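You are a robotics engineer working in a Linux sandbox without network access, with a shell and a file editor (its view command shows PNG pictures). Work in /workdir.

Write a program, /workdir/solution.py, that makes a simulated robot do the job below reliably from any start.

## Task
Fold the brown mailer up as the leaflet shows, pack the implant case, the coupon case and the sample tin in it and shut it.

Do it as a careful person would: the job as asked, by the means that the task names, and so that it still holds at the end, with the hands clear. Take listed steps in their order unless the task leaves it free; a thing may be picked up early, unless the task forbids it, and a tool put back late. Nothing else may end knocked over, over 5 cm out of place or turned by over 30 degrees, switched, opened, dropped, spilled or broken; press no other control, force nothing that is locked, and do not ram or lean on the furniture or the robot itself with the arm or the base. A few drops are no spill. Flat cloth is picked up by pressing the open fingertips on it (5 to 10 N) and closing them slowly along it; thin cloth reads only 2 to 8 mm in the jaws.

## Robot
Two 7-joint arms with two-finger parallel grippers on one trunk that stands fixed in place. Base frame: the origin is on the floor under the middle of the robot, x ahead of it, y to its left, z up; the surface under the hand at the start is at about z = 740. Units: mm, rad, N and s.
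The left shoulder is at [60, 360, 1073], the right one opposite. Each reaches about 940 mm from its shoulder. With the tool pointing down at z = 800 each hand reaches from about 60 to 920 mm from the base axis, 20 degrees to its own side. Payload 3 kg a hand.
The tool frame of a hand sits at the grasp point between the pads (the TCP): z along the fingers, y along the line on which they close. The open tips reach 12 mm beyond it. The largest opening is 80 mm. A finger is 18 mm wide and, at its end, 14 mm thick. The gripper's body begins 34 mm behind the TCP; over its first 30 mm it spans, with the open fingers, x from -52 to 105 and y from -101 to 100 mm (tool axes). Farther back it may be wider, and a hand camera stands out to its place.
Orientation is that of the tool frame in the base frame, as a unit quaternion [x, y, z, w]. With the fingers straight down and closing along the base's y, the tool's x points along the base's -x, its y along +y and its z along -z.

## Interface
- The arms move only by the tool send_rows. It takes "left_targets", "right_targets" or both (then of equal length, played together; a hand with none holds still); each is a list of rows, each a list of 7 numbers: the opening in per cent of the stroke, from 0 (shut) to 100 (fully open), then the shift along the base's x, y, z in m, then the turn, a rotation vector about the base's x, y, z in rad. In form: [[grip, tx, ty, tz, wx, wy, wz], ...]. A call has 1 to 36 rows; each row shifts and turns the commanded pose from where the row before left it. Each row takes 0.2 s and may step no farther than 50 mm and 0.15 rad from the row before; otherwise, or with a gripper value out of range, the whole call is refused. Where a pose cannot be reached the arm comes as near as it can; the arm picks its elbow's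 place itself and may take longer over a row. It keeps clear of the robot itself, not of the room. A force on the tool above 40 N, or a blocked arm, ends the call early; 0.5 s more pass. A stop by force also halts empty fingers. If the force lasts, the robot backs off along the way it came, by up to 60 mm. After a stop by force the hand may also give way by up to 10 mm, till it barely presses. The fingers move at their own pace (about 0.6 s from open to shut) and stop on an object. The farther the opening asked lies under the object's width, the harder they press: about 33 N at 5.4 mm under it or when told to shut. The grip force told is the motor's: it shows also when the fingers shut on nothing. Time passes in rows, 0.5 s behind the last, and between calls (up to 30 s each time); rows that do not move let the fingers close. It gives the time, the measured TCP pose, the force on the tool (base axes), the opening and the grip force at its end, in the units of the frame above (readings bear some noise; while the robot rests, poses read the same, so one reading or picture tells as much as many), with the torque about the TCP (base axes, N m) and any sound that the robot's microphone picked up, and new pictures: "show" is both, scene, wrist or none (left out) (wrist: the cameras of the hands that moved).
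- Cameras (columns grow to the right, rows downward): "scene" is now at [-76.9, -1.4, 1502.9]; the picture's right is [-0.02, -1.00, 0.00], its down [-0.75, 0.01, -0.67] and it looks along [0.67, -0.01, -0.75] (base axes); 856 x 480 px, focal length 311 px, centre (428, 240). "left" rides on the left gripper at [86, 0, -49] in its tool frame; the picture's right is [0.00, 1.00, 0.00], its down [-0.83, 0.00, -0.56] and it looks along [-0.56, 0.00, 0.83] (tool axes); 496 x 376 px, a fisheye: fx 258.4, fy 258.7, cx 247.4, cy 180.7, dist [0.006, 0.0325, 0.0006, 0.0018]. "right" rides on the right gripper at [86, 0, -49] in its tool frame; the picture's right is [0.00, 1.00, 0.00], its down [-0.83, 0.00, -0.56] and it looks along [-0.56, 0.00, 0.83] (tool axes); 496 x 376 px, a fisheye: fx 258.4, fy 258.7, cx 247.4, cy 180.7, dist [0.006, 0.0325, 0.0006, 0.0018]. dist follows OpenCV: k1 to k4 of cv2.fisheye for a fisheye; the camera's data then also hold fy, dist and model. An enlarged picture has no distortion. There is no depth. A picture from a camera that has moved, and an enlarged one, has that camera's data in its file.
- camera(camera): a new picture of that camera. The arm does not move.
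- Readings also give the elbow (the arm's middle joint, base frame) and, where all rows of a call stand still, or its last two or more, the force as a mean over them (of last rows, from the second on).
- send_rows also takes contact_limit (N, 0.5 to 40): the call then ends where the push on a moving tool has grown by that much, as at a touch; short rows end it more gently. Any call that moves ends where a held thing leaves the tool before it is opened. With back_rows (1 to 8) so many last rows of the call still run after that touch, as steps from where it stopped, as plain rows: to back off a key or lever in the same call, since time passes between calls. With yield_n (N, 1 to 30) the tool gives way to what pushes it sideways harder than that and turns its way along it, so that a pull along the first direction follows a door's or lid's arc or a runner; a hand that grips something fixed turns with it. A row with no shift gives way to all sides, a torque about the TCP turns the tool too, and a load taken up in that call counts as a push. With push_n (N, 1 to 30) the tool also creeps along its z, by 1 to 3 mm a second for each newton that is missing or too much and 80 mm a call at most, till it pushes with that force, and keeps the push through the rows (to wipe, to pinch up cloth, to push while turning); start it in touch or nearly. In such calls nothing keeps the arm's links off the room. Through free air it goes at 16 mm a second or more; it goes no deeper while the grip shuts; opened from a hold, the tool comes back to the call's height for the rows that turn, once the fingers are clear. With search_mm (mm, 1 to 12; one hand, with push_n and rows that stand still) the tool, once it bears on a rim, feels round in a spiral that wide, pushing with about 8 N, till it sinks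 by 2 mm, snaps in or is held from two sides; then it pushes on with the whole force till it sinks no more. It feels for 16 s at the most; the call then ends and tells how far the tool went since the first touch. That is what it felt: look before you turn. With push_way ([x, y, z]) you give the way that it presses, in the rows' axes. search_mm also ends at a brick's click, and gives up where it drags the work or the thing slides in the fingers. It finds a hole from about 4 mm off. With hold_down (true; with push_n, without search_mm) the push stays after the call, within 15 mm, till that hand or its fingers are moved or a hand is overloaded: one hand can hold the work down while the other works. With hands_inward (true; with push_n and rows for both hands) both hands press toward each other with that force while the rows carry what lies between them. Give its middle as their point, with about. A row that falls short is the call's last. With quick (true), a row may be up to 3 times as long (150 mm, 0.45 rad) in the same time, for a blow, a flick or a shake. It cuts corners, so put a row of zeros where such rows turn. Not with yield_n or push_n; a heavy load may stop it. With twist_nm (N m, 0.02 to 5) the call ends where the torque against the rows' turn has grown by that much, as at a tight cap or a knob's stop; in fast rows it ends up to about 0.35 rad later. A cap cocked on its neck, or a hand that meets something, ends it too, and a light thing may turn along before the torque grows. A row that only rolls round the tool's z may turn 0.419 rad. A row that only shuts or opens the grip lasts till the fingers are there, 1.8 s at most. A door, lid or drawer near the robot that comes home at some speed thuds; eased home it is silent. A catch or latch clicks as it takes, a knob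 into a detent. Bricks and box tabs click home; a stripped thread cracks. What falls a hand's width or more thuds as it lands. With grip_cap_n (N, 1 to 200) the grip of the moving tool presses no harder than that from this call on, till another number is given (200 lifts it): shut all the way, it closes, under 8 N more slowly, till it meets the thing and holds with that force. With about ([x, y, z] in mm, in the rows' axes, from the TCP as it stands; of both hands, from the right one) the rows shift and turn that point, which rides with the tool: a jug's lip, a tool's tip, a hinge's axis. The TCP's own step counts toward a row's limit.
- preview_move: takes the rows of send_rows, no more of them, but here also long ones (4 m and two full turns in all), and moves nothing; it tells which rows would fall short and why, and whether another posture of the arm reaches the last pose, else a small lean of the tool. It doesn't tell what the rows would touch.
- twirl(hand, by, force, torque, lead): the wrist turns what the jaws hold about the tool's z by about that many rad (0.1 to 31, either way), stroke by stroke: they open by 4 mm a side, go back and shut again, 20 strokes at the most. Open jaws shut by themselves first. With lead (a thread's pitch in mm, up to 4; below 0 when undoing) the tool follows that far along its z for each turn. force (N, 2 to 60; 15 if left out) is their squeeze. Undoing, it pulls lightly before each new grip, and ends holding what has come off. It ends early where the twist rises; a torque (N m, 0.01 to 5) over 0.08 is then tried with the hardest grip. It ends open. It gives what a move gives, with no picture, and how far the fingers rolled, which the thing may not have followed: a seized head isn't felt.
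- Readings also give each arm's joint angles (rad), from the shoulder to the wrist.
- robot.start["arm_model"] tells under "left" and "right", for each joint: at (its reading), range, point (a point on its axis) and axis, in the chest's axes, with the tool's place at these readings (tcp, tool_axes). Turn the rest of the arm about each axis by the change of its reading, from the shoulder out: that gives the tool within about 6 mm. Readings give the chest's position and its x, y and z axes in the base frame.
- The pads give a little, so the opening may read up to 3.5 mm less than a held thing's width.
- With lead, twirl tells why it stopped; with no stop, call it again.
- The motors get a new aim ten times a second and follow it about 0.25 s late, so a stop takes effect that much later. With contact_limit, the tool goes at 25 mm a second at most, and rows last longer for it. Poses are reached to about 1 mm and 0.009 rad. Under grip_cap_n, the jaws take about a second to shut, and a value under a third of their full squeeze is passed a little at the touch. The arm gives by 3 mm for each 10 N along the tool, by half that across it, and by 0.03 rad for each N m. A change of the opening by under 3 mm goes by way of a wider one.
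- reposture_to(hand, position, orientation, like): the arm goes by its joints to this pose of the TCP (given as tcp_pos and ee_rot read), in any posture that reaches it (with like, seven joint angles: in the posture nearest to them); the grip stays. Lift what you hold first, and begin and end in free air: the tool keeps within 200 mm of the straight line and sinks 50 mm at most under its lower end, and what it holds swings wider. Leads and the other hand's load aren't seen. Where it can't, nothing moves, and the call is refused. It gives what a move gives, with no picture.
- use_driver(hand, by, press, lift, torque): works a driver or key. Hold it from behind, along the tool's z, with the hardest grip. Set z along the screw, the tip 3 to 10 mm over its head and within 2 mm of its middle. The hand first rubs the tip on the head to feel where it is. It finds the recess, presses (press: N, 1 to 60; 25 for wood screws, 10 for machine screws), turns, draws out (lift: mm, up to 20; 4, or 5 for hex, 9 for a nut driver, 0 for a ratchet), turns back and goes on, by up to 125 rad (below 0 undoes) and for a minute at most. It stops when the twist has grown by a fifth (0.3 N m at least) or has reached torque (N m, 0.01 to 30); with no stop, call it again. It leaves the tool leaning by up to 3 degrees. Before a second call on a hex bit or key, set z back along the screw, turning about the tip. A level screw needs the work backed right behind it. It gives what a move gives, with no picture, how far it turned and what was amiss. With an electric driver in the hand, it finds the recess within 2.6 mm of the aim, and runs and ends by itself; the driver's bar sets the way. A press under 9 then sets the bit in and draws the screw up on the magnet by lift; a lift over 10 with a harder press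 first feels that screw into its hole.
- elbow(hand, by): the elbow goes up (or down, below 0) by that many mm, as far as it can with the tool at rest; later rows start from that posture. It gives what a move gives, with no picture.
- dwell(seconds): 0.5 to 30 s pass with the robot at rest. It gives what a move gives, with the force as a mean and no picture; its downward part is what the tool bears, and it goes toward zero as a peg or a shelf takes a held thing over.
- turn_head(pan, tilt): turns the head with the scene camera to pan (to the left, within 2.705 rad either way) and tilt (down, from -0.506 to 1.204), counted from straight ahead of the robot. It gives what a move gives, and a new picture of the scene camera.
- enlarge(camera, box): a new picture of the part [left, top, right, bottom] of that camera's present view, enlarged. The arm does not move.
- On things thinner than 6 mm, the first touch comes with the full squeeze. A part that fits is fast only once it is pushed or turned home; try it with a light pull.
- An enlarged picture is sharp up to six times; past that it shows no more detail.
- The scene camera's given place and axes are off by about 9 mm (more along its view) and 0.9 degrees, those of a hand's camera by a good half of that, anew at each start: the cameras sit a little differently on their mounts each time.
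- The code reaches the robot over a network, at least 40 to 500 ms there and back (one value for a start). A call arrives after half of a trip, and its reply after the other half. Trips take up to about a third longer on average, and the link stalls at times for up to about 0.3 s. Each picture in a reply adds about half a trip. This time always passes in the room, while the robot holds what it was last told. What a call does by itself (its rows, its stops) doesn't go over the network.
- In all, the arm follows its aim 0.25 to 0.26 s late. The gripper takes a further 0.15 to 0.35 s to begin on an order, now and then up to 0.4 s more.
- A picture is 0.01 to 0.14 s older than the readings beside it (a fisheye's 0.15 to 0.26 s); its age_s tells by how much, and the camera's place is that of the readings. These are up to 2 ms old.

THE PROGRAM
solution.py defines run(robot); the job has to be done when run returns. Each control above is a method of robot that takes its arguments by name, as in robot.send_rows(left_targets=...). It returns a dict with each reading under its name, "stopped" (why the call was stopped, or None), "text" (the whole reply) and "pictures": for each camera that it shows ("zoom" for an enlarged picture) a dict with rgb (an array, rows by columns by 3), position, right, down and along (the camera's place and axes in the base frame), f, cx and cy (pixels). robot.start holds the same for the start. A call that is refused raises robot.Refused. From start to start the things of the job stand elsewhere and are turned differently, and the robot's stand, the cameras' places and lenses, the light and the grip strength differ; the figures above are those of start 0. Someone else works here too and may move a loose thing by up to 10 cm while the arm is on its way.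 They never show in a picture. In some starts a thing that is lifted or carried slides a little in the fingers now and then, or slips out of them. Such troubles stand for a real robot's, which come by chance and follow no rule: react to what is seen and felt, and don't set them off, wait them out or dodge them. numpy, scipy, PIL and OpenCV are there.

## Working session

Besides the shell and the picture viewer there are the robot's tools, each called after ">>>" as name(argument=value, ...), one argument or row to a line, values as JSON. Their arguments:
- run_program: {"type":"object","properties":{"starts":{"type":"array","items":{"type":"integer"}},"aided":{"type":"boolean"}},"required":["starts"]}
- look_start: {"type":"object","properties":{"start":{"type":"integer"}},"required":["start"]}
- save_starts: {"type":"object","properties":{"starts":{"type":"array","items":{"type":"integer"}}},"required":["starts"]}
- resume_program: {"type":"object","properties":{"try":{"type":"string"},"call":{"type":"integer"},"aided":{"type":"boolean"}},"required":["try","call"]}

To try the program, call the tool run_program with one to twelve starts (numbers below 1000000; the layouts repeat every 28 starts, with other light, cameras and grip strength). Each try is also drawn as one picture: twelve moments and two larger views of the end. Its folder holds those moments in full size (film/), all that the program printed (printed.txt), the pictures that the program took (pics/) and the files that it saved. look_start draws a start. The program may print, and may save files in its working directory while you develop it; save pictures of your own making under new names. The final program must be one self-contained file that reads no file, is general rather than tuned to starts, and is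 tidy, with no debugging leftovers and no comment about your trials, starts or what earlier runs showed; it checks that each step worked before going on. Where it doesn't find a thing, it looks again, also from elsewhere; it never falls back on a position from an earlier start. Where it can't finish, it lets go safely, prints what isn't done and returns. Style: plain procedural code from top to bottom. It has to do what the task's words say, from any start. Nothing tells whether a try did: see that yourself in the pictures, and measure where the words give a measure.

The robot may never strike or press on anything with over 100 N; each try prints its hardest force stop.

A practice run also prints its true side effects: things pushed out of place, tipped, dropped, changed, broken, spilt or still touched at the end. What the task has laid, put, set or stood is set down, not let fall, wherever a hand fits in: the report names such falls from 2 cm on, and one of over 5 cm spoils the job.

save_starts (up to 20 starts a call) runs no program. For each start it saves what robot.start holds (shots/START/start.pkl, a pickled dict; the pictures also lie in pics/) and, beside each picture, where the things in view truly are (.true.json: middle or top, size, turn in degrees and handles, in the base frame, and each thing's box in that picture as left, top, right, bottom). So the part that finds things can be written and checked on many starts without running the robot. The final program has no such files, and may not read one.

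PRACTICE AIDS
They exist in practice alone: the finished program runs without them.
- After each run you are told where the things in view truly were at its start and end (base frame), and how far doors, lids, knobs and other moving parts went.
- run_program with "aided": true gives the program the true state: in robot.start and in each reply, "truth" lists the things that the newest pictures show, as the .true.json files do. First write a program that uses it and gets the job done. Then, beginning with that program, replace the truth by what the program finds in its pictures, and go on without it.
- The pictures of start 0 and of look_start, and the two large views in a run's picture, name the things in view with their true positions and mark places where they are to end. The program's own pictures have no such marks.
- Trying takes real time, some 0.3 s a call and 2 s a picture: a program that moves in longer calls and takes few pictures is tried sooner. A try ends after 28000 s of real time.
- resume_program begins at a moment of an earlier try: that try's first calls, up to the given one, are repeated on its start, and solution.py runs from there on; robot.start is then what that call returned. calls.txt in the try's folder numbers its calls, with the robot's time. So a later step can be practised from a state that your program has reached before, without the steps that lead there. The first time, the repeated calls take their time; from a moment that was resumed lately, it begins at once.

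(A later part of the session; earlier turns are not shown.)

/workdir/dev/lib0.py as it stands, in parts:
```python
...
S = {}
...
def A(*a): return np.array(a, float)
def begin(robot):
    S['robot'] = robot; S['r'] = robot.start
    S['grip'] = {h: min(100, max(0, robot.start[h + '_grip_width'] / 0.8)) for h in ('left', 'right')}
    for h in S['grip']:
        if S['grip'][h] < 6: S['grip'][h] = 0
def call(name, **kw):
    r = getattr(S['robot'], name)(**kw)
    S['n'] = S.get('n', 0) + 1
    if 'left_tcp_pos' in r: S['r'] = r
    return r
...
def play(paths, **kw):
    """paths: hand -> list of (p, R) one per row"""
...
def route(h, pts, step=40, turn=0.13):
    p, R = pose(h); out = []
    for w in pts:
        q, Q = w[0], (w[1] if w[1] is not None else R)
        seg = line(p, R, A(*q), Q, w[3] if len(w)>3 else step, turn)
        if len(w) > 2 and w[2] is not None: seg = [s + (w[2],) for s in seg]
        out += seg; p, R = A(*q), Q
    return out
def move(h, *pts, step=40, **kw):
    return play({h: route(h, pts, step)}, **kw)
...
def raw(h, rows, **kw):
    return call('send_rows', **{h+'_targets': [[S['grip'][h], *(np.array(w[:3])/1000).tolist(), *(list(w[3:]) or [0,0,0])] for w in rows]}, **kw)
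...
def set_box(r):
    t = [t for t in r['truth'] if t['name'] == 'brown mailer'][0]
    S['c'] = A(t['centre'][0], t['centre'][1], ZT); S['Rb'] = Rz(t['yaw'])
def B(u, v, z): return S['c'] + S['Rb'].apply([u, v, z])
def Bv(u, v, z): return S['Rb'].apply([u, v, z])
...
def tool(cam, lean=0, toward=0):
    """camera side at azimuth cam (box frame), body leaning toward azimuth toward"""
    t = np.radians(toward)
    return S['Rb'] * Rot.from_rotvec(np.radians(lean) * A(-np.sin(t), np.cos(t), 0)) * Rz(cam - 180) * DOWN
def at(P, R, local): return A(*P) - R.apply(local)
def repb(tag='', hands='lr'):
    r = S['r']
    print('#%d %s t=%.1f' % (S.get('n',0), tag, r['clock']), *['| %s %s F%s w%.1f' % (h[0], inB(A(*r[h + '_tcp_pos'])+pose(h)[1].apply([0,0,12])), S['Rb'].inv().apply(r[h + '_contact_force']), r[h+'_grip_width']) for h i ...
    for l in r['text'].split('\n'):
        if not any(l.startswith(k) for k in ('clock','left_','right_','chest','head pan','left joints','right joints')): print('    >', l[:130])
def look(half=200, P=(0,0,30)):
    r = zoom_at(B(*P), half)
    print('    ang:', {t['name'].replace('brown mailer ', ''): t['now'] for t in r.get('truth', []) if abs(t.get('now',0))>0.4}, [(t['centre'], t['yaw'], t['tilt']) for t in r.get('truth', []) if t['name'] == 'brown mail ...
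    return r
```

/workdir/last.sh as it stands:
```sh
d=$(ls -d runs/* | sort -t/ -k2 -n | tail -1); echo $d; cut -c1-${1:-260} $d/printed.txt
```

>>> run_program(
  starts=[1],
  aided=true,
)

```text
start 1: the program ran to its end; ended at 23 s after 14 calls; force stops 0; side effects: lab box is still touched; picture: runs/008_start1/film.png
truly, at the start (base frame, mm): brown mailer middle [415.0, 44.0, 741.0], turned -87.0 degrees; implant case middle [334.0, 316.0, 749.0], turned 72.0 degrees; brown mailer inside top [419.0, 45.0, 743.0], turned -87.0 degrees; coupon case middle [433.0, -270.0, 748.0], turned 51.0 degrees; sample tin middle [537.0, -147.0, 749.0], turned -161.0 degrees; brown mailer right inner wall middle [425.0, -158.0, 741.0], turned to -0.0 degrees (shut 90.0, open 0.0); brown mailer right wall top middle [424.0, -121.0, 741.0], turned to -0.0 degrees (shut 90.0, open 0.0); brown mailer right back ear middle [505.0, -64.0, 741.0], turned to 0.0 degrees (shut 90.0, open 0.0); brown mailer right outer wall middle [422.0, -83.0, 741.0], turned to -0.0 degrees (shut 90.0, open 0.0); brown mailer right lid wing middle [590.0, -54.0, 741.0], turned to 0.0 degrees (shut 90.0, open 0.0); brown mailer left lid wing middle [579.0, 160.0, 741.0], turned to 0.0 degrees (shut 90.0, open 0.0); brown mailer left back ear middle [494.0, 161.0, 741.0], turned to 0.0 degrees (shut 90.0, open 0.0); brown mailer right front ear middle [336.0, -72.0, 741.0], turned to -0.0 degrees (shut 90.0, open 0.0); brown mailer tuck flap middle [666.0, 57.0, 741.0], turned to -0.0 degrees (shut 90.0, open 0.0); brown mailer lid middle [585.0, 53.0, 741.0], turned to -0.0 degrees (shut 90.0, open 0.0); brown mailer left inner wall middle [405.0, 247.0, 741.0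], turned to -0.0 degrees (shut 90.0, open 0.0)
truly, at the end (base frame, mm): brown mailer middle [416.0, 47.0, 741.0], turned -87.0 degrees; implant case middle [334.0, 316.0, 749.0], turned 72.0 degrees; brown mailer inside top [420.0, 48.0, 743.0], turned -87.0 degrees; coupon case middle [433.0, -270.0, 748.0], turned 51.0 degrees; sample tin middle [537.0, -147.0, 749.0], turned -161.0 degrees; brown mailer right inner wall middle [426.0, -155.0, 742.0], turned to -0.0 degrees (shut 90.0, open 0.0); brown mailer right wall top middle [425.0, -118.0, 742.0], turned to -0.0 degrees (shut 90.0, open 0.0); brown mailer front wall middle [330.0, 43.0, 742.0], turned to 0.0 degrees (shut 90.0, open 0.0); brown mailer back wall middle [502.0, 52.0, 742.0], turned to 0.0 degrees (shut 90.0, open 0.0); brown mailer right outer wall middle [423.0, -80.0, 742.0], turned to 0.2 degrees (shut 90.0, open 0.0); brown mailer right back ear middle [506.0, -61.0, 742.0], turned to 0.0 degrees (shut 90.0, open 0.0); brown mailer left outer wall middle [409.0, 175.0, 742.0], turned to 0.0 degrees (shut 90.0, open 0.0); brown mailer right front ear middle [337.0, -69.0, 742.0], turned to 0.0 degrees (shut 90.0, open 0.0); brown mailer left front ear middle [326.0, 156.0, 742.0], turned to 0.0 degrees (shut 90.0, open 0.0); brown mailer left back ear middle [495.0, 164.0, 742.0], turned to 0.0 degrees (shut 90.0, open 0.0); brown mailer left wall top middle [407.0, 213.0, 742.0], turned to -0.0 degrees (shut 90.0, open 0.0)
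truly, parts that move: brown mailer right inner wall turns from 90 (shut) to 0 (open) degrees: -0 at the start, -0 to -0 on the way, -0 at the end; brown mailer right wall top turns from 90 (shut) to 0 (open) degrees: -0 at the start, -0 to -0 on the way, -0 at the end; brown mailer right back ear turns from 90 (shut) to 0 (open) degrees: 0 at the start, 0 to 0 on the way, 0 at the end; brown mailer right outer wall turns from 90 (shut) to 0 (open) degrees: -0 at the start, -0 to 0.3 on the way, 0.2 at the end; brown mailer right lid wing turns from 90 (shut) to 0 (open) degrees: 0 at the start, 0 to 0 on the way, 0 at the end; brown mailer left lid wing turns from 90 (shut) to 0 (open) degrees: 0 at the start, 0 to 0 on the way, 0 at the end; brown mailer left back ear turns from 90 (shut) to 0 (open) degrees: 0 at the start, 0 to 0 on the way, 0 at the end; brown mailer right front ear turns from 90 (shut) to 0 (open) degrees: -0 at the start, -0 to -0 on the way, 0 at the end
#1  t=4.6 | l [ 3.9 -0.7  7.7] F[-0.2 -0.1 -0.9] w0.2 | r [252.6  25.6  11.1] F[ 0.6 -1.  -0.5] w0.0
#2 touch t=7.7 | l [ 3.8 -0.6  7.6] F[1.3 0.9 0.3] w0.2 | r [255.3  25.2   0.5] F[ 0.9 -0.4 -0.1] w0.0
    > stopped in row 12 (right hand): the force on the tool changed by as much as was asked; the commanded pose now lies on the row's li
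#3 touch t=9.2 | l [ 3.5 -1.6  5.6] F[0.2 0.1 0.7] w0.2 | r [255.3  25.2   0.5] F[-0.1 -0.8  0.2] w0.0
    > stopped in row 4 (left hand): the force on the tool changed by as much as was asked; the commanded pose now lies on the row's line
#4 press t=10.5 | l [ 4.2 -0.8  5.4] F[-1.7 -1.8 13.4] w0.2 | r [255.3  25.1   0.6] F[ 0.7 -0.2  0.1] w0.0
#5 edge t=13.7 | l [ 4.  -0.9  5.7] F[-0.7 -1.1  2.7] w0.2 | r [244.7  23.8   0.4] F[-1.2 -1.1  1.3] w0.0
    > stopped in row 13 (right hand): the force on the tool changed by as much as was asked; the commanded pose now lies on the row's li
    ang: {} [([416.0, 44.0, 741.0], -87.0, 0)]
#7 lift t=16.0 | l [ 4.1 -0.8  5.7] F[ 0.1 -1.   0.9] w0.2 | r [239.1  24.1   6.3] F[0.  0.5 0.3] w0.0
    ang: {} [([416.0, 48.0, 741.0], -87.0, 0)]
#9 lift t=18.1 | l [ 4.1 -0.8  5.7] F[ 0.4 -0.1  1.2] w0.2 | r [232.2  24.3  12.7] F[-0.9 -0.1  0.3] w0.0
    ang: {} [([416.0, 48.0, 741.0], -87.0, 0)]
#11 lift t=20.2 | l [ 4.1 -0.9  5.7] F[ 0.1 -0.2  1.3] w0.2 | r [224.   24.   18.3] F[-0.1  0.1  0.1] w0.0
    ang: {} [([416.0, 47.0, 741.0], -87.0, 0)]
#13 lift t=22.3 | l [ 4.  -0.9  5.7] F[-0.4 -0.3  0.8] w0.2 | r [217.2  24.4  24.1] F[ 1.2 -0.4  0. ] w0.0
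    ang: {} [([416.0, 47.0, 741.0], -87.0, 0)]
```

```bash
cd /workdir; cat > dev/e6.py <<'E'
def run(robot):
    begin(robot); set_box(robot.start)
    RH=tool(180,15,180); RW=tool(0)
    play({'left':route('left',[(B(0,0,150),RH,0),(B(0,0,20),RH,0,20)]),'right':route('right',[(B(255,25,150),RW,0),(B(255,25,22),RW,0,20)])}); repb()
    raw('left',[[0,0,-1]]*20,contact_limit=2); repb('touch')
    raw('left',[[0,0,0]]*6,push_n=22,hold_down=True,push_way=[0,0,-1]); repb('press')
    raw('right',[[0,0,-1]]*20,contact_limit=2); repb('touch')
    raw('right',[Bv(-1,0,0)]*20,contact_limit=3); repb('edge')
    raw('right',[[0,0,0]]*5,push_n=4,push_way=Bv(-1,0,0).tolist()); repb('load')
    look(150,(170,0,20))
    for i in range(4):
        raw('right',[[0,0,0.7]]*5,push_n=4,push_way=Bv(-1,0,0).tolist()); repb('lift')
        look(150,(170,0,20))
E
cat dev/lib0.py dev/e6.py > solution.py
```

```text
(no output)
```

>>> run_program(
  starts=[1],
  aided=true,
)

```text
start 1: the program ran to its end; ended at 24 s after 15 calls; force stops 0; side effects: lab box is still touched; picture: runs/009_start1/film.png
truly, at the start (base frame, mm): brown mailer middle [415.0, 44.0, 741.0], turned -87.0 degrees; implant case middle [334.0, 316.0, 749.0], turned 72.0 degrees; brown mailer inside top [419.0, 45.0, 743.0], turned -87.0 degrees; coupon case middle [433.0, -270.0, 748.0], turned 51.0 degrees; sample tin middle [537.0, -147.0, 749.0], turned -161.0 degrees; brown mailer right inner wall middle [425.0, -158.0, 741.0], turned to -0.0 degrees (shut 90.0, open 0.0); brown mailer right wall top middle [424.0, -121.0, 741.0], turned to -0.0 degrees (shut 90.0, open 0.0); brown mailer right back ear middle [505.0, -64.0, 741.0], turned to 0.0 degrees (shut 90.0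, open 0.0); brown mailer right outer wall middle [422.0, -83.0, 741.0], turned to -0.0 degrees (shut 90.0, open 0.0); brown mailer right lid wing middle [590.0, -54.0, 741.0], turned to 0.0 degrees (shut 90.0, open 0.0); brown mailer left lid wing middle [579.0, 160.0, 741.0], turned to 0.0 degrees (shut 90.0, open 0.0); brown mailer left back ear middle [494.0, 161.0, 741.0], turned to 0.0 degrees (shut 90.0, open 0.0); brown mailer right front ear middle [336.0, -72.0, 741.0], turned to -0.0 degrees (shut 90.0, open 0.0); brown mailer tuck flap middle [666.0, 57.0, 741.0], turned to -0.0 degrees (shut 90.0, open 0.0); brown mailer lid middle [585.0, 53.0, 741.0], turned to -0.0 degrees (shut 90.0, open 0.0); brown mailer left inner wall middle [405.0, 247.0, 741.0], turned to -0.0 degrees (shut 90.0, open 0.0)
truly, at the end (base frame, mm): brown mailer middle [416.0, 44.0, 741.0], turned -87.0 degrees; implant case middle [334.0, 316.0, 749.0], turned 72.0 degrees; brown mailer inside top [420.0, 44.0, 743.0], turned -87.0 degrees; coupon case middle [401.0, -319.0, 748.0], turned 51.0 degrees; sample tin middle [537.0, -147.0, 749.0], turned -161.0 degrees; brown mailer right inner wall middle [426.0, -158.0, 744.0], turned to 0.7 degrees (shut 90.0, open 0.0); brown mailer right wall top middle [424.0, -121.0, 742.0], turned to 0.7 degrees (shut 90.0, open 0.0); brown mailer front wall middle [330.0, 40.0, 741.0], turned to 0.0 degrees (shut 90.0, open 0.0); brown mailer back wall middle [502.0, 49.0, 741.0], turned to 0.0 degrees (shut 90.0, open 0.0); brown mailer right outer wall middle [422.0, -84.0, 742.0], turned to 0.6 degrees (shut 90.0, open 0.0); brown mailer left outer wall middle [409.0, 172.0, 741.0], turned to 0.0 degrees (shut 90.0, open 0.0); brown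 mailer right back ear middle [506.0, -64.0, 741.0], turned to 0.0 degrees (shut 90.0, open 0.0); brown mailer right front ear middle [337.0, -73.0, 742.0], turned to 0.0 degrees (shut 90.0, open 0.0); brown mailer left front ear middle [326.0, 153.0, 742.0], turned to 0.0 degrees (shut 90.0, open 0.0); brown mailer left back ear middle [494.0, 161.0, 742.0], turned to 0.0 degrees (shut 90.0, open 0.0); brown mailer left wall top middle [407.0, 210.0, 742.0], turned to -0.0 degrees (shut 90.0, open 0.0)
truly, parts that move: brown mailer right inner wall turns from 90 (shut) to 0 (open) degrees: -0 at the start, -0 to 0.7 on the way, 0.7 at the end; brown mailer right wall top turns from 90 (shut) to 0 (open) degrees: -0 at the start, -0 to 0.7 on the way, 0.7 at the end; brown mailer right back ear turns from 90 (shut) to 0 (open) degrees: 0 at the start, 0 to 0 on the way, 0 at the end; brown mailer right outer wall turns from 90 (shut) to 0 (open) degrees: -0 at the start, -0 to 0.6 on the way, 0.6 at the end; brown mailer right lid wing turns from 90 (shut) to 0 (open) degrees: 0 at the start, 0 to 0 on the way, 0 at the end; brown mailer left lid wing turns from 90 (shut) to 0 (open) degrees: 0 at the start, 0 to 0 on the way, 0 at the end; brown mailer left back ear turns from 90 (shut) to 0 (open) degrees: 0 at the start, 0 to 0 on the way, 0 at the end; brown mailer right front ear turns from 90 (shut) to 0 (open) degrees: -0 at the start, -0 to -0 on the way, 0 at the end
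#1  t=4.6 | l [ 3.9 -0.8  7.6] F[-0.2 -0.3 -0.8] w0.2 | r [252.7  25.8  11.3] F[ 0.5 -1.  -0.5] w0.0
#2 touch t=6.0 | l [ 3.5 -0.7  5.7] F[ 0.2  0.2 -1.2] w0.2 | r [253.   25.6  11.4] F[ 0.9 -0.4 -0.1] w0.0
    > stopped in row 4 (left hand): the force on the tool changed by as much as was asked; the commanded pose now lies on the row's line
#3 press t=7.9 | l [ 3.5 -0.7  5.3] F[-1.2 -4.5 20.7] w0.2 | r [253.   25.3  11.6] F[-0.  -0.2  0.2] w0.0
#4 touch t=11.1 | l [ 3.6 -0.6  5.3] F[-3.3 -4.8 21. ] w0.2 | r [252.6  24.3   0.7] F[-0.1 -0.7  0.6] w0.0
    > stopped in row 13 (right hand): the force on the tool changed by as much as was asked; the commanded pose now lies on the row's li
#5 edge t=14.1 | l [ 3.6 -0.5  5.3] F[-3.7 -6.6 24.7] w0.2 | r [244.6  24.4   1.5] F[-0.4 -0.4  0.3] w0.0
    > stopped in row 12 (right hand): the force on the tool changed by as much as was asked; the commanded pose now lies on the row's li
#6 load t=15.8 | l [ 3.6 -0.5  5.2] F[-3.1 -6.4 23.6] w0.2 | r [244.5  24.3   1.6] F[ 3.7  0.8 -0.2] w0.0
    ang: {} [([415.0, 44.0, 741.0], -87.0, 0)]
#8 lift t=17.7 | l [ 3.6 -0.4  5.3] F[-2.8 -5.3 20.1] w0.2 | r [244.6  24.5   4.7] F[ 2.9  0.4 -0.1] w0.0
    ang: {'right outer wall': 0.6} [([416.0, 44.0, 741.0], -87.0, 0)]
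#10 lift t=19.5 | l [ 3.6 -0.4  5.3] F[-2.7 -5.9 20.6] w0.2 | r [241.9  24.3   8.4] F[0.1 0.1 0.4] w0.0
    ang: {'right inner wall': 0.7, 'right wall top': 0.7, 'right outer wall': 0.6} [([416.0, 44.0, 741.0], -87.0, 0)]
#12 lift t=21.4 | l [ 3.6 -0.4  5.3] F[-2.4 -5.  20. ] w0.2 | r [235.6  24.1  11.8] F[ 0.3 -0.4  0.3] w0.0
    ang: {'right inner wall': 0.7, 'right wall top': 0.7, 'right outer wall': 0.6} [([416.0, 44.0, 741.0], -87.0, 0)]
#14 lift t=23.3 | l [ 3.7 -0.3  5.3] F[-3.1 -5.6 21.4] w0.2 | r [229.5  24.9  15.6] F[ 0.3  0.6 -0.3] w0.0
    ang: {'right inner wall': 0.7, 'right wall top': 0.7, 'right outer wall': 0.6} [([416.0, 44.0, 741.0], -87.0, 0)]
```

```bash
cd /workdir; cat > dev/e6.py <<'E'
def run(robot):
    begin(robot); set_box(robot.start)
    RH=tool(180,15,180); RW=tool(0)
    play({'left':route('left',[(B(0,0,150),RH,0),(B(0,0,20),RH,0,20)]),'right':route('right',[(B(255,25,150),RW,0),(B(255,25,22),RW,0,20)])}); repb()
    raw('left',[[0,0,-1]]*20,contact_limit=2); repb('touch')
    raw('left',[[0,0,0]]*6,push_n=22,hold_down=True,push_way=[0,0,-1]); repb('press')
    raw('right',[[0,0,-1]]*20,contact_limit=2); repb('touch','r')
    raw('right',[[0,0,-0.8]]); repb('down','r')
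    raw('right',[Bv(-1,0,0)]*20,contact_limit=4); repb('edge','r')
    raw('right',[[0,0,0]]*5,push_n=5,push_way=Bv(-1,0,0).tolist()); repb('load','r')
    look(150,(170,0,20))
    for i in range(4):
        raw('right',[[0,0,1.2]]*5,push_n=5,push_way=Bv(-1,0,0).tolist()); repb('lift','r')
        look(150,(170,0,20))
E
cat dev/lib0.py dev/e6.py > solution.py
```

```text
(no output)
```

>>> run_program(
  starts=[1],
  aided=true,
)

```text
start 1: the program ran to its end; ended at 23 s after 16 calls; force stops 0; side effects: lab box is still touched; picture: runs/010_start1/film.png
truly, at the start (base frame, mm): brown mailer middle [415.0, 44.0, 741.0], turned -87.0 degrees; implant case middle [334.0, 316.0, 749.0], turned 72.0 degrees; brown mailer inside top [419.0, 45.0, 743.0], turned -87.0 degrees; coupon case middle [433.0, -270.0, 748.0], turned 51.0 degrees; sample tin middle [537.0, -147.0, 749.0], turned -161.0 degrees; brown mailer right inner wall middle [425.0, -158.0, 741.0], turned to -0.0 degrees (shut 90.0, open 0.0); brown mailer right wall top middle [424.0, -121.0, 741.0], turned to -0.0 degrees (shut 90.0, open 0.0); brown mailer right back ear middle [505.0, -64.0, 741.0], turned to 0.0 degrees (shut 90.0, open 0.0); brown mailer right outer wall middle [422.0, -83.0, 741.0], turned to -0.0 degrees (shut 90.0, open 0.0); brown mailer right lid wing middle [590.0, -54.0, 741.0], turned to 0.0 degrees (shut 90.0, open 0.0); brown mailer left lid wing middle [579.0, 160.0, 741.0], turned to 0.0 degrees (shut 90.0, open 0.0); brown mailer left back ear middle [494.0, 161.0, 741.0], turned to 0.0 degrees (shut 90.0, open 0.0); brown mailer right front ear middle [336.0, -72.0, 741.0], turned to -0.0 degrees (shut 90.0, open 0.0); brown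 mailer tuck flap middle [666.0, 57.0, 741.0], turned to -0.0 degrees (shut 90.0, open 0.0); brown mailer lid middle [585.0, 53.0, 741.0], turned to -0.0 degrees (shut 90.0, open 0.0); brown mailer left inner wall middle [405.0, 247.0, 741.0], turned to -0.0 degrees (shut 90.0, open 0.0)
truly, at the end (base frame, mm): brown mailer middle [416.0, 44.0, 741.0], turned -87.0 degrees; implant case middle [334.0, 316.0, 749.0], turned 72.0 degrees; brown mailer inside top [420.0, 44.0, 743.0], turned -87.0 degrees; coupon case middle [433.0, -270.0, 748.0], turned 51.0 degrees; sample tin middle [537.0, -147.0, 749.0], turned -161.0 degrees; brown mailer right inner wall middle [426.0, -158.0, 743.0], turned to 1.1 degrees (shut 90.0, open 0.0); brown mailer right wall top middle [424.0, -121.0, 742.0], turned to 1.0 degrees (shut 90.0, open 0.0); brown mailer front wall middle [330.0, 40.0, 741.0], turned to 0.0 degrees (shut 90.0, open 0.0); brown mailer back wall middle [502.0, 49.0, 741.0], turned to 0.0 degrees (shut 90.0, open 0.0); brown mailer right outer wall middle [422.0, -84.0, 742.0], turned to 0.2 degrees (shut 90.0, open 0.0); brown mailer left outer wall middle [409.0, 172.0, 741.0], turned to 0.0 degrees (shut 90.0, open 0.0); brown mailer right back ear middle [506.0, -64.0, 741.0], turned to 0.0 degrees (shut 90.0, open 0.0); brown mailer right front ear middle [337.0, -73.0, 742.0], turned to 0.0 degrees (shut 90.0, open 0.0); brown mailer left front ear middle [326.0, 152.0, 742.0], turned to 0.0 degrees (shut 90.0, open 0.0); brown mailer left back ear middle [494.0, 161.0, 742.0], turned to 0.0 degrees (shut 90.0, open 0.0); brown mailer left wall top middle [407.0, 210.0, 742.0], turned to -0.0 degrees (shut 90.0, open 0.0)
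truly, parts that move: brown mailer right inner wall turns from 90 (shut) to 0 (open) degrees: -0 at the start, -0 to 1.1 on the way, 1.1 at the end; brown mailer right wall top turns from 90 (shut) to 0 (open) degrees: -0 at the start, -0 to 1 on the way, 1 at the end; brown mailer right back ear turns from 90 (shut) to 0 (open) degrees: 0 at the start, 0 to 0 on the way, 0 at the end; brown mailer right outer wall turns from 90 (shut) to 0 (open) degrees: -0 at the start, -0 to 2.1 on the way, 0.2 at the end; brown mailer right lid wing turns from 90 (shut) to 0 (open) degrees: 0 at the start, 0 to 0 on the way, 0 at the end; brown mailer left lid wing turns from 90 (shut) to 0 (open) degrees: 0 at the start, 0 to 0 on the way, 0 at the end; brown mailer left back ear turns from 90 (shut) to 0 (open) degrees: 0 at the start, 0 to 0 on the way, 0 at the end; brown mailer right front ear turns from 90 (shut) to 0 (open) degrees: -0 at the start, -0 to -0 on the way, 0 at the end
#1  t=4.6 | l [ 3.9 -0.8  7.6] F[-0.2 -0.3 -0.8] w0.2 | r [252.7  25.8  11.3] F[ 0.5 -1.  -0.5] w0.0
#2 touch t=6.0 | l [ 3.5 -0.7  5.7] F[ 0.1  0.2 -1.3] w0.2 | r [253.   25.6  11.4] F[ 0.9 -0.4 -0.1] w0.0
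    > stopped in row 4 (left hand): the force on the tool changed by as much as was asked; the commanded pose now lies on the row's line
#3 press t=7.9 | l [ 3.5 -0.7  5.3] F[-1.4 -4.6 20.8] w0.2 | r [253.   25.3  11.6] F[-0.  -0.2  0.2] w0.0
#4 touch t=11.2 | r [252.4  24.2   0.6] F[-0.1 -0.7  0.6] w0.0
    > stopped in row 13 (right hand): the force on the tool changed by as much as was asked; the commanded pose now lies on the row's li
#5 down t=12.0 | r [252.9  25.1   0.8] F[-1.  -0.3  0.2] w0.0
#6 edge t=13.2 | r [252.3  25.3   0.5] F[0.  0.5 0.3] w0.0
    > stopped in row 3 (right hand): the force on the tool changed by as much as was asked; the commanded pose now lies on the row's lin
#7 load t=14.9 | r [244.9  26.1   0.6] F[-0.7  0.1  0.3] w0.0
    ang: {} [([415.0, 44.0, 741.0], -87.0, 0)]
#9 lift t=16.8 | r [244.6  26.1   6.5] F[ 5.5  0.3 -0.3] w0.0
    ang: {'right outer wall': 2.1} [([416.0, 44.0, 741.0], -87.0, 0)]
#11 lift t=18.7 | r [243.1  25.4  12.9] F[ 0.3 -0.3  0.3] w0.0
    ang: {'right inner wall': 1.1, 'right wall top': 1.0} [([416.0, 44.0, 741.0], -87.0, 0)]
#13 lift t=20.5 | r [234.9  25.9  18.7] F[ 0.2  0.6 -0.2] w0.0
    ang: {'right inner wall': 1.1, 'right wall top': 1.0} [([416.0, 44.0, 741.0], -87.0, 0)]
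#15 lift t=22.4 | r [226.8  26.6  24.9] F[0.1 1.7 0.5] w0.0
    ang: {'right inner wall': 1.1, 'right wall top': 1.0} [([416.0, 44.0, 741.0], -87.0, 0)]
```

```bash
cd /workdir; cat > dev/e7.py <<'E'
def run(robot):
    begin(robot); set_box(robot.start)
    RH=tool(180,15,180); RW=tool(0)
    play({'left':route('left',[(B(0,0,150),RH,0),(B(0,0,20),RH,0,20)]),'right':route('right',[(B(255,25,150),RW,0),(B(255,25,22),RW,0,20)])})
    raw('left',[[0,0,-1]]*20,contact_limit=2)
    raw('left',[[0,0,0]]*6,push_n=25,hold_down=True,push_way=[0,0,-1]); repb('press')
    raw('right',[[0,0,-1]]*20,contact_limit=2); repb('touch','r')
    for k,(dz,n) in enumerate(((2,3),(3,5),(4,7))):
        move('right',(B(249,25,13),RW),step=3)
        raw('right',[[0,0,-0.8]]); repb('down','r')
        raw('right',[[0,0,0]]*8,push_n=5,push_way=Bv(-1,0,0).tolist()); repb('load','r')
        raw('right',[Bv(-0.1*k*i,0,dz) for i in range(n)],push_n=5,push_way=Bv(-1,0,0).tolist()); repb('lift','r')
        look(150,(170,0,20))
        raw('right',[Bv(4,0,0)]*2); repb('off','r')
        look(150,(170,0,20))
E
cat dev/lib0.py dev/e7.py > solution.py
```

```text
(no output)
```

>>> run_program(
  starts=[1],
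  aided=true,
)

```text
start 1: the program ran to its end; ended at 34 s after 25 calls; force stops 0; side effects: lab box is still touched; picture: runs/011_start1/film.png
truly, at the start (base frame, mm): brown mailer middle [415.0, 44.0, 741.0], turned -87.0 degrees; implant case middle [334.0, 316.0, 749.0], turned 72.0 degrees; brown mailer inside top [419.0, 45.0, 743.0], turned -87.0 degrees; coupon case middle [433.0, -270.0, 748.0], turned 51.0 degrees; sample tin middle [537.0, -147.0, 749.0], turned -161.0 degrees; brown mailer right inner wall middle [425.0, -158.0, 741.0], turned to -0.0 degrees (shut 90.0, open 0.0); brown mailer right wall top middle [424.0, -121.0, 741.0], turned to -0.0 degrees (shut 90.0, open 0.0); brown mailer right back ear middle [505.0, -64.0, 741.0], turned to 0.0 degrees (shut 90.0, open 0.0); brown mailer right outer wall middle [422.0, -83.0, 741.0], turned to -0.0 degrees (shut 90.0, open 0.0); brown mailer right lid wing middle [590.0, -54.0, 741.0], turned to 0.0 degrees (shut 90.0, open 0.0); brown mailer left lid wing middle [579.0, 160.0, 741.0], turned to 0.0 degrees (shut 90.0, open 0.0); brown mailer left back ear middle [494.0, 161.0, 741.0], turned to 0.0 degrees (shut 90.0, open 0.0); brown mailer right front ear middle [336.0, -72.0, 741.0], turned to -0.0 degrees (shut 90.0, open 0.0); brown mailer tuck flap middle [666.0, 57.0, 741.0], turned to -0.0 degrees (shut 90.0, open 0.0); brown mailer lid middle [585.0, 53.0, 741.0], turned to -0.0 degrees (shut 90.0, open 0.0); brown mailer left inner wall middle [405.0, 247.0, 741.0], turned to -0.0 degrees (shut 90.0, open 0.0)
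truly, at the end (base frame, mm): brown mailer middle [416.0, 44.0, 741.0], turned -87.0 degrees; implant case middle [334.0, 316.0, 749.0], turned 72.0 degrees; brown mailer inside top [420.0, 44.0, 743.0], turned -87.0 degrees; coupon case middle [433.0, -270.0, 748.0], turned 51.0 degrees; sample tin middle [537.0, -147.0, 749.0], turned -161.0 degrees; brown mailer right inner wall middle [426.0, -158.0, 742.0], turned to 0.2 degrees (shut 90.0, open 0.0); brown mailer front wall middle [331.0, 40.0, 741.0], turned to 0.0 degrees (shut 90.0, open 0.0); brown mailer back wall middle [502.0, 48.0, 741.0], turned to 0.0 degrees (shut 90.0, open 0.0); brown mailer right wall top middle [425.0, -122.0, 742.0], turned to 0.0 degrees (shut 90.0, open 0.0); brown mailer right outer wall middle [423.0, -84.0, 741.0], turned to 0.0 degrees (shut 90.0, open 0.0); brown mailer left outer wall middle [410.0, 172.0, 741.0], turned to 0.0 degrees (shut 90.0, open 0.0); brown mailer right front ear middle [337.0, -73.0, 742.0], turned to 0.0 degrees (shut 90.0, open 0.0); brown mailer left front ear middle [326.0, 152.0, 742.0], turned to 0.0 degrees (shut 90.0, open 0.0); brown mailer right back ear middle [506.0, -64.0, 742.0], turned to 0.0 degrees (shut 90.0, open 0.0); brown mailer left back ear middle [495.0, 161.0, 742.0], turned to 0.0 degrees (shut 90.0, open 0.0); brown mailer left wall top middle [408.0, 210.0, 742.0], turned to -0.0 degrees (shut 90.0, open 0.0)
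truly, parts that move: brown mailer right inner wall turns from 90 (shut) to 0 (open) degrees: -0 at the start, -0 to 6.4 on the way, 0.2 at the end; brown mailer right wall top turns from 90 (shut) to 0 (open) degrees: -0 at the start, -0 to 6.8 on the way, 0 at the end; brown mailer right back ear turns from 90 (shut) to 0 (open) degrees: 0 at the start, 0 to 0 on the way, 0 at the end; brown mailer right outer wall turns from 90 (shut) to 0 (open) degrees: -0 at the start, -0 to 6 on the way, 0 at the end; brown mailer right lid wing turns from 90 (shut) to 0 (open) degrees: 0 at the start, 0 to 0 on the way, 0 at the end; brown mailer left lid wing turns from 90 (shut) to 0 (open) degrees: 0 at the start, 0 to 0 on the way, 0 at the end; brown mailer left back ear turns from 90 (shut) to 0 (open) degrees: 0 at the start, 0 to 0 on the way, 0 at the end; brown mailer right front ear turns from 90 (shut) to 0 (open) degrees: -0 at the start, -0 to -0 on the way, 0 at the end
#3 press t=7.8 | l [ 3.5 -0.8  5.2] F[-3.3 -6.1 26.3] w0.2 | r [252.6  25.2  11.4] F[ 1.1 -0.7 -0.8] w0.0
#4 touch t=11.0 | r [252.5  23.6   0.5] F[-0.3 -0.6  0.2] w0.0
    > stopped in row 12 (right hand): the force on the tool changed by as much as was asked; the commanded pose now lies on the row's li
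#6 down t=12.9 | r [249.   26.7   0.5] F[-0.5 -0.6  0.8] w0.0
#7 load t=15.2 | r [244.8  26.3   0.7] F[ 5.5  0.9 -0.4] w0.0
#8 lift t=16.4 | r [244.6  26.5   6.1] F[ 5.5  1.6 -0.3] w0.0
    ang: {'right outer wall': 2.1} [([416.0, 44.0, 741.0], -87.0, 0)]
#10 off t=17.8 | r [251.8  27.2   7.7] F[0.7 0.4 0.2] w0.0
    ang: {} [([416.0, 44.0, 741.0], -87.0, 0)]
#13 down t=20.1 | r [248.3  23.7   0.3] F[ 1.2 -0.7  1.9] w0.0
#14 load t=22.4 | r [244.9  23.7   0.1] F[ 4.3 -0.1  2.1] w0.0
#15 lift t=24.0 | r [244.2  23.7  14.1] F[ 3.6  1.7 -0.1] w0.0
    ang: {'right inner wall': 1.6, 'right wall top': 2.0, 'right outer wall': 4.3} [([416.0, 44.0, 741.0], -87.0, 0)]
#17 off t=25.3 | r [250.5  24.3  15.1] F[-0.9  0.1 -0.3] w0.0
    ang: {'right inner wall': 1.1, 'right wall top': 1.0} [([416.0, 44.0, 741.0], -87.0, 0)]
#20 down t=28.1 | r [248.6  24.2   0.1] F[0.4 0.8 0. ] w0.0
#21 load t=30.4 | r [245.   23.8   0.3] F[ 3.6 -0.1  3.1] w0.0
#22 lift t=32.5 | r [241.   24.1  28.5] F[ 2.7  0.3 -0.4] w0.0
    ang: {'right inner wall': 6.4, 'right wall top': 6.7, 'right outer wall': 6.0} [([416.0, 44.0, 741.0], -87.0, 0)]
#24 off t=33.8 | r [249.5  22.3  27.1] F[ 0.4 -0.   0.5] w0.0
    ang: {} [([416.0, 44.0, 741.0], -87.0, 0)]
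```

```bash
cd /workdir; cat > dev/e8.py <<'E'
def run(robot):
    begin(robot); set_box(robot.start)
    RH=tool(90,15,90); RW=tool(-90)
    E=A(-9,0,12)
    def W(r,z): return (at(B(35,-51.5-r,z),RW,E),RW)
    play({'right':route('right',[(B(10,35,150),RH,0),(B(10,35,20),RH,0,20)]),'left':route('left',[(B(35,-140,150),RW,0),(B(35,-135,22),RW,0,20)])})
    raw('right',[[0,0,-1]]*20,contact_limit=2)
    raw('right',[[0,0,0]]*6,push_n=25,hold_down=True,push_way=[0,0,-1]); repb('press')
    raw('left',[[0,0,-1]]*20,contact_limit=2); repb('touch','l')
    raw('left',[[0,0,-0.8]]); repb('down','l')
    raw('left',[[0,0,0]]*10,push_n=5,push_way=Bv(0,1,0).tolist()); repb('load','l')
    th=np.radians(np.r_[0,2,5,9,13,17,21,25,30,35,40])
    raw('left',[Bv(0,69*(np.cos(a)-np.cos(b)),69*(np.sin(b)-np.sin(a))) for a,b in zip(th,th[1:])],push_n=4,push_way=Bv(0,1,0).tolist()); repb('lift','l')
    look(200)
    move('left',W(35,50),W(20,45),step=4); repb('in','l'); look(200)
    raw('left',[[0,0,0]]*8); repb('mean','l')
    for r in (0,-15,-25,-35,-45):
        z=42 if r>-30 else 35
        move('left',W(r,z),step=5); raw('left',[[0,0,0]]*8); repb('in','l'); look(200)
        move('left',W(45,42),step=8); repb('out','l'); look(200)
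    call('dwell',seconds=20); look(200)
E
cat dev/lib0.py dev/e8.py > solution.py
```

```text
(no output)
```

>>> run_program(
  starts=[8],
  aided=true,
)

```text
start 8: the program ran to its end; ended at 67 s after 38 calls; force stops 0; side effects: lab box is still touched; picture: runs/012_start8/film.png
truly, at the start (base frame, mm): brown mailer middle [459.0, -10.0, 741.0], turned -156.0 degrees; implant case middle [421.0, 263.0, 749.0], turned 39.0 degrees; brown mailer inside top [461.0, -14.0, 743.0], turned -156.0 degrees; coupon case middle [446.0, -279.0, 748.0], turned -149.0 degrees; sample tin middle [590.0, -348.0, 749.0], turned -152.0 degrees; brown mailer tuck flap middle [561.0, -240.0, 741.0], turned to -0.0 degrees (shut 90.0, open 0.0); brown mailer left inner wall middle [645.0, 72.0, 741.0], turned to -0.0 degrees (shut 90.0, open 0.0); brown mailer left wall top middle [611.0, 57.0, 741.0], turned to -0.0 degrees (shut 90.0, open 0.0); brown mailer left front ear middle [528.0, 113.0, 741.0], turned to -0.0 degrees (shut 90.0, open 0.0); brown mailer left outer wall middle [576.0, 42.0, 741.0], turned to -0.0 degrees (shut 90.0, open 0.0); brown mailer lid middle [529.0, -166.0, 741.0], turned to -0.0 degrees (shut 90.0, open 0.0); brown mailer right lid wing middle [430.0, -209.0, 741.0], turned to 0.0 degrees (shut 90.0, open 0.0); brown mailer left back ear middle [597.0, -42.0, 741.0], turned to 0.0 degrees (shut 90.0, open 0.0); brown mailer front wall middle [425.0, 68.0, 741.0], turned to 0.0 degrees (shut 90.0, open 0.0); brown mailer left lid wing middle [626.0, -122.0, 741.0], turned to 0.0 degrees (shut 90.0, open 0.0); leaflet middle [906.0, -31.0, 873.0], turned -103.0 degrees
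truly, at the end (base frame, mm): brown mailer middle [461.0, -9.0, 741.0], turned -156.0 degrees; implant case middle [421.0, 263.0, 749.0], turned 39.0 degrees; brown mailer inside top [463.0, -13.0, 743.0], turned -156.0 degrees; coupon case middle [446.0, -279.0, 748.0], turned -149.0 degrees; sample tin middle [590.0, -348.0, 749.0], turned -152.0 degrees; brown mailer back wall middle [496.0, -88.0, 741.0], turned to 0.0 degrees (shut 90.0, open 0.0); brown mailer front wall middle [426.0, 69.0, 742.0], turned to 0.5 degrees (shut 90.0, open 0.0); brown mailer right front ear middle [324.0, 22.0, 742.0], turned to -0.0 degrees (shut 90.0, open 0.0); brown mailer right back ear middle [393.0, -132.0, 742.0], turned to 0.0 degrees (shut 90.0, open 0.0); brown mailer right outer wall middle [344.0, -61.0, 742.0], turned to 0.0 degrees (shut 90.0, open 0.0); brown mailer left back ear middle [598.0, -41.0, 742.0], turned to 0.0 degrees (shut 90.0, open 0.0); brown mailer lid middle [530.0, -165.0, 742.0], turned to -0.0 degrees (shut 90.0, open 0.0); brown mailer left outer wall middle [578.0, 43.0, 742.0], turned to 0.0 degrees (shut 90.0, open 0.0); brown mailer right wall top middle [310.0, -77.0, 742.0], turned to -0.0 degrees (shut 90.0, open 0.0); brown mailer left front ear middle [530.0, 114.0, 742.0], turned to -0.0 degrees (shut 90.0, open 0.0); brown mailer right lid wing middle [432.0, -208.0, 741.0], turned to 0.0 degrees (shut 90.0, open 0.0)
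truly, parts that move: brown mailer tuck flap turns from 90 (shut) to 0 (open) degrees: -0 at the start, -0 to -0 on the way, -0 at the end; brown mailer left inner wall turns from 90 (shut) to 0 (open) degrees: -0 at the start, -0 to -0 on the way, -0 at the end; brown mailer left wall top turns from 90 (shut) to 0 (open) degrees: -0 at the start, -0 to -0 on the way, -0 at the end; brown mailer left front ear turns from 90 (shut) to 0 (open) degrees: -0 at the start, -0 to -0 on the way, -0 at the end; brown mailer left outer wall turns from 90 (shut) to 0 (open) degrees: -0 at the start, -0 to -0 on the way, 0 at the end; brown mailer lid turns from 90 (shut) to 0 (open) degrees: -0 at the start, -0 to -0 on the way, -0 at the end; brown mailer right lid wing turns from 90 (shut) to 0 (open) degrees: 0 at the start, 0 to 0 on the way, 0 at the end; brown mailer left back ear turns from 90 (shut) to 0 (open) degrees: 0 at the start, 0 to 0 on the way, 0 at the end
#3 press t=8.6 | l [  36.1 -135.     9.5] F[-0.5  0.7  0.1] w0.0 | r [10.8 32.4  5.1] F[ 8.9 -1.  26.8] w0.0
#4 touch t=11.4 | l [  36.  -135.5    0.5] F[ 0.3  0.2 -0.1] w0.0
    > stopped in row 12 (left hand): the force on the tool changed by as much as was asked; the commanded pose now lies on the row's lin
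#5 down t=12.2 | l [  35.8 -135.2    0.3] F[ 0.5 -0.3  3.2] w0.0
#6 load t=14.8 | l [  35.5 -129.     0.3] F[-0.  -1.7  4.1] w0.0
#7 lift t=17.3 | l [  36.  -103.3   44.2] F[ 0.5 -1.   0.8] w0.0
    ang: {'front wall': 0.5} [([460.0, -10.0, 741.0], -156.0, 0)]
#9 in t=19.2 | l [ 34.7 -88.2  46.9] F[ 0.3  0.3 -0.4] w0.0
    > left hand out of reach, approached as far as the arm can: row 6 (row 6: the arm would meet the other arm; short by 3.0 mm and 0.0 
    ang: {'front wall': 0.5} [([460.0, -10.0, 741.0], -156.0, 0)]
#11 mean t=21.4 | l [ 34.5 -88.3  47. ] F[ 0.6 -0.7 -0.2] w0.0
#13 in t=24.3 | l [ 34.5 -88.3  47. ] F[ 0.   0.5 -0.7] w0.0
    ang: {'front wall': 0.5} [([460.0, -10.0, 741.0], -156.0, 0)]
#15 out t=25.6 | l [  35.7 -105.6   41.7] F[-0.1  0.3 -1.3] w0.0
    ang: {'front wall': 0.5} [([460.0, -10.0, 741.0], -156.0, 0)]
#18 in t=29.4 | l [ 35.3 -88.1  41.8] F[0.2 0.4 0.5] w0.0
    ang: {'front wall': 0.5} [([460.0, -10.0, 741.0], -156.0, 0)]
#20 out t=30.7 | l [  35.  -104.8   41.8] F[1.2 0.1 0.2] w0.0
    ang: {'front wall': 0.5} [([460.0, -10.0, 741.0], -156.0, 0)]
#23 in t=34.5 | l [ 34.5 -87.5  42.3] F[-0.5  0.2 -0.1] w0.0
    ang: {'front wall': 0.5} [([461.0, -10.0, 741.0], -156.0, 0)]
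#25 out t=35.7 | l [  36.3 -105.5   42.2] F[ 0.4 -0.7 -1.2] w0.0
    ang: {'front wall': 0.5} [([461.0, -10.0, 741.0], -156.0, 0)]
#28 in t=39.5 | l [ 35.6 -87.5  40.1] F[-0.4 -0.2  0.4] w0.0
    ang: {'front wall': 0.5} [([461.0, -10.0, 741.0], -156.0, 0)]
#30 out t=40.8 | l [  34.7 -105.4   42.4] F[-0.6  0.5  0. ] w0.0
    ang: {'front wall': 0.5} [([461.0, -10.0, 741.0], -156.0, 0)]
#33 in t=44.6 | l [ 35.5 -87.5  40.6] F[ 0.3 -0.3 -0.5] w0.0
    ang: {'front wall': 0.5} [([461.0, -9.0, 741.0], -156.0, 0)]
#35 out t=45.9 | l [  34.5 -105.2   42.2] F[ 1.1 -0.9 -0.6] w0.0
    ang: {'front wall': 0.5} [([461.0, -9.0, 741.0], -156.0, 0)]
    ang: {'front wall': 0.5} [([461.0, -9.0, 741.0], -156.0, 0)]
```

```bash
cd /workdir; ./last.sh | head -12
```

```text
runs/012_start8
#3 press t=8.6 | l [  36.1 -135.     9.5] F[-0.5  0.7  0.1] w0.0 | r [10.8 32.4  5.1] F[ 8.9 -1.  26.8] w0.0
#4 touch t=11.4 | l [  36.  -135.5    0.5] F[ 0.3  0.2 -0.1] w0.0
    > stopped in row 12 (left hand): the force on the tool changed by as much as was asked; the commanded pose now lies on the row's lin
#5 down t=12.2 | l [  35.8 -135.2    0.3] F[ 0.5 -0.3  3.2] w0.0
#6 load t=14.8 | l [  35.5 -129.     0.3] F[-0.  -1.7  4.1] w0.0
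#7 lift t=17.3 | l [  36.  -103.3   44.2] F[ 0.5 -1.   0.8] w0.0
    ang: {'front wall': 0.5} [([460.0, -10.0, 741.0], -156.0, 0)]
#9 in t=19.2 | l [ 34.7 -88.2  46.9] F[ 0.3  0.3 -0.4] w0.0
    > left hand out of reach, approached as far as the arm can: row 6 (row 6: the arm would meet the other arm; short by 3.0 mm and 0.0 
    ang: {'front wall': 0.5} [([460.0, -10.0, 741.0], -156.0, 0)]
#11 mean t=21.4 | l [ 34.5 -88.3  47. ] F[ 0.6 -0.7 -0.2] w0.0
```

```bash
cd /workdir; ls runs/012*/pics | grep png | head -8; python3 mont.py 12 2 0.9 film/04* film/07* 8-14
```

```text
000_left.png
000_right.png
000_scene.png
011_zoom.png
013_zoom.png
018_zoom.png
020_zoom.png
024_zoom.png
(1540, 864) 4
```

View /workdir/pics/m.png

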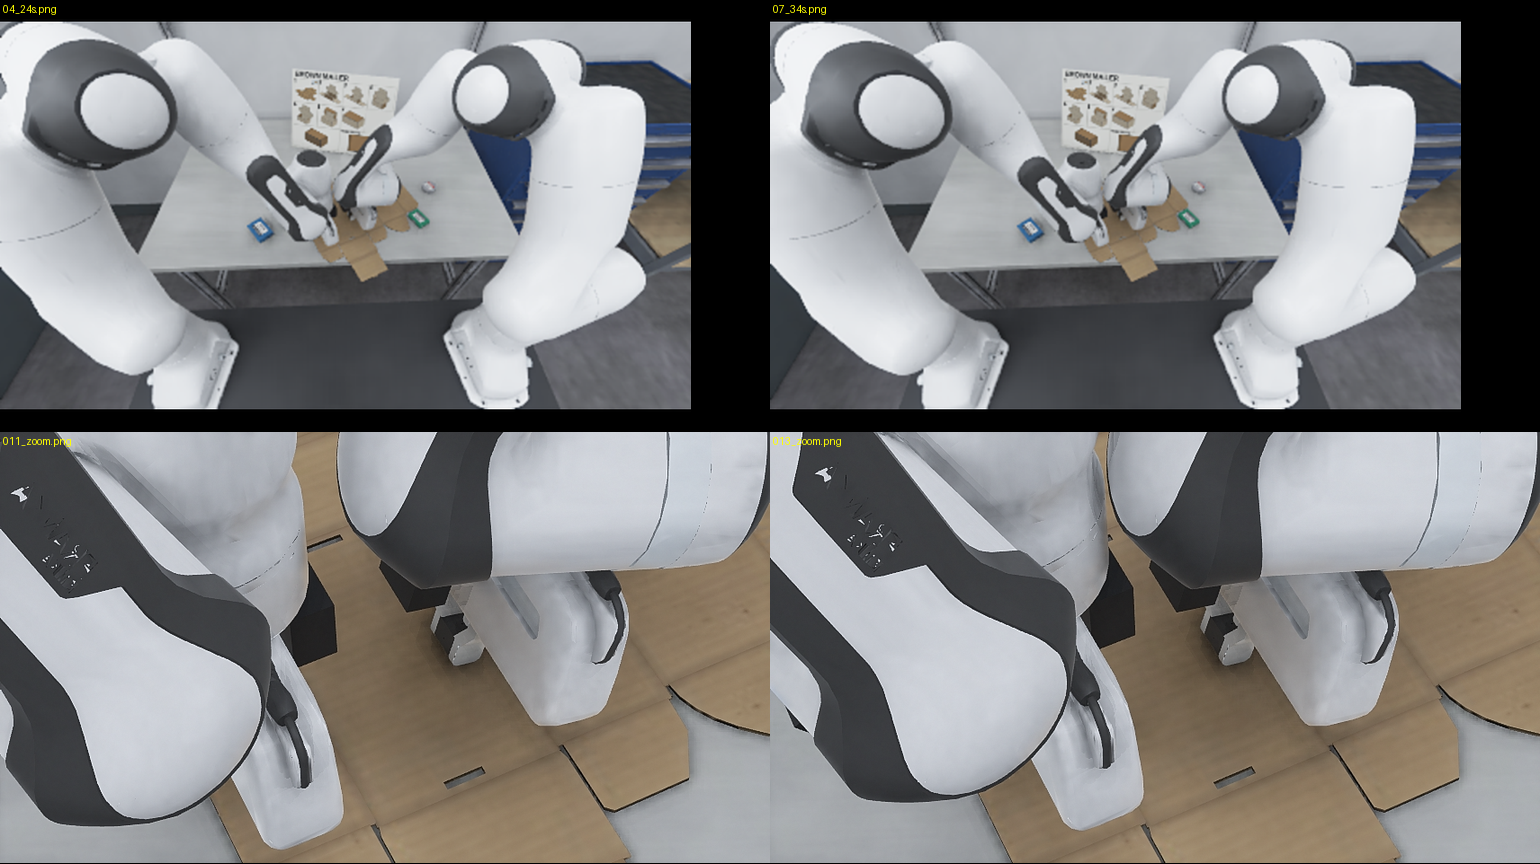

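```bash
cd /workdir; cat >> dev/lib0.py <<'E'
def force(h): return S['Rb'].inv().apply(S['r'][h+'_contact_force'])
E
cat > dev/e8.py <<'E'
def run(robot):
    begin(robot); set_box(robot.start)
    RH=tool(90,20,90); RW=tool(-90)
    E=A(-9,0,12)
    def W(r,z,lean=0):
        R=tool(-90,lean,-90); return (at(B(-35,-51.5-r,z),R,E),R)
    play({'right':route('right',[(B(10,35,150),RH,0),(B(10,35,20),RH,0,20)]),'left':route('left',[(B(-35,-140,150),RW,0),(B(-35,-135,22),RW,0,20)])})
    raw('right',[[0,0,-1]]*20,contact_limit=2)
    raw('right',[[0,0,0]]*6,push_n=25,hold_down=True,push_way=[0,0,-1]); repb('press')
    raw('left',[[0,0,-1]]*20,contact_limit=2); repb('touch','l')
    raw('left',[[0,0,-0.4]]); repb('down','l')
    for i in range(4):
        raw('left',[[0,0,0]]*6,push_n=6,push_way=Bv(0,1,0).tolist()); repb('load','l')
        if force('left')[1]<-4.5: break
    th=np.radians(np.r_[0,2,5,9,13,17,21,25,30,35,40])
    raw('left',[Bv(0,69*(np.cos(a)-np.cos(b)),69*(np.sin(b)-np.sin(a))) for a,b in zip(th,th[1:])],push_n=5,push_way=Bv(0,1,0).tolist()); repb('lift','l')
    look(200)
    move('left',W(35,50),W(20,45,15),step=4); repb('in','l'); look(200)
    raw('left',[[0,0,0]]*8); repb('mean','l')
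    for r in (0,-15,-25,-35,-45):
        z=42 if r>-30 else 35
        move('left',W(r,z,15),step=5); raw('left',[[0,0,0]]*8); repb('in','l'); look(200)
        move('left',W(45,42,15),step=8); repb('out','l'); look(200)
    call('dwell',seconds=20); look(200)
E
cat dev/lib0.py dev/e8.py > solution.py
```

```text
(no output)
```

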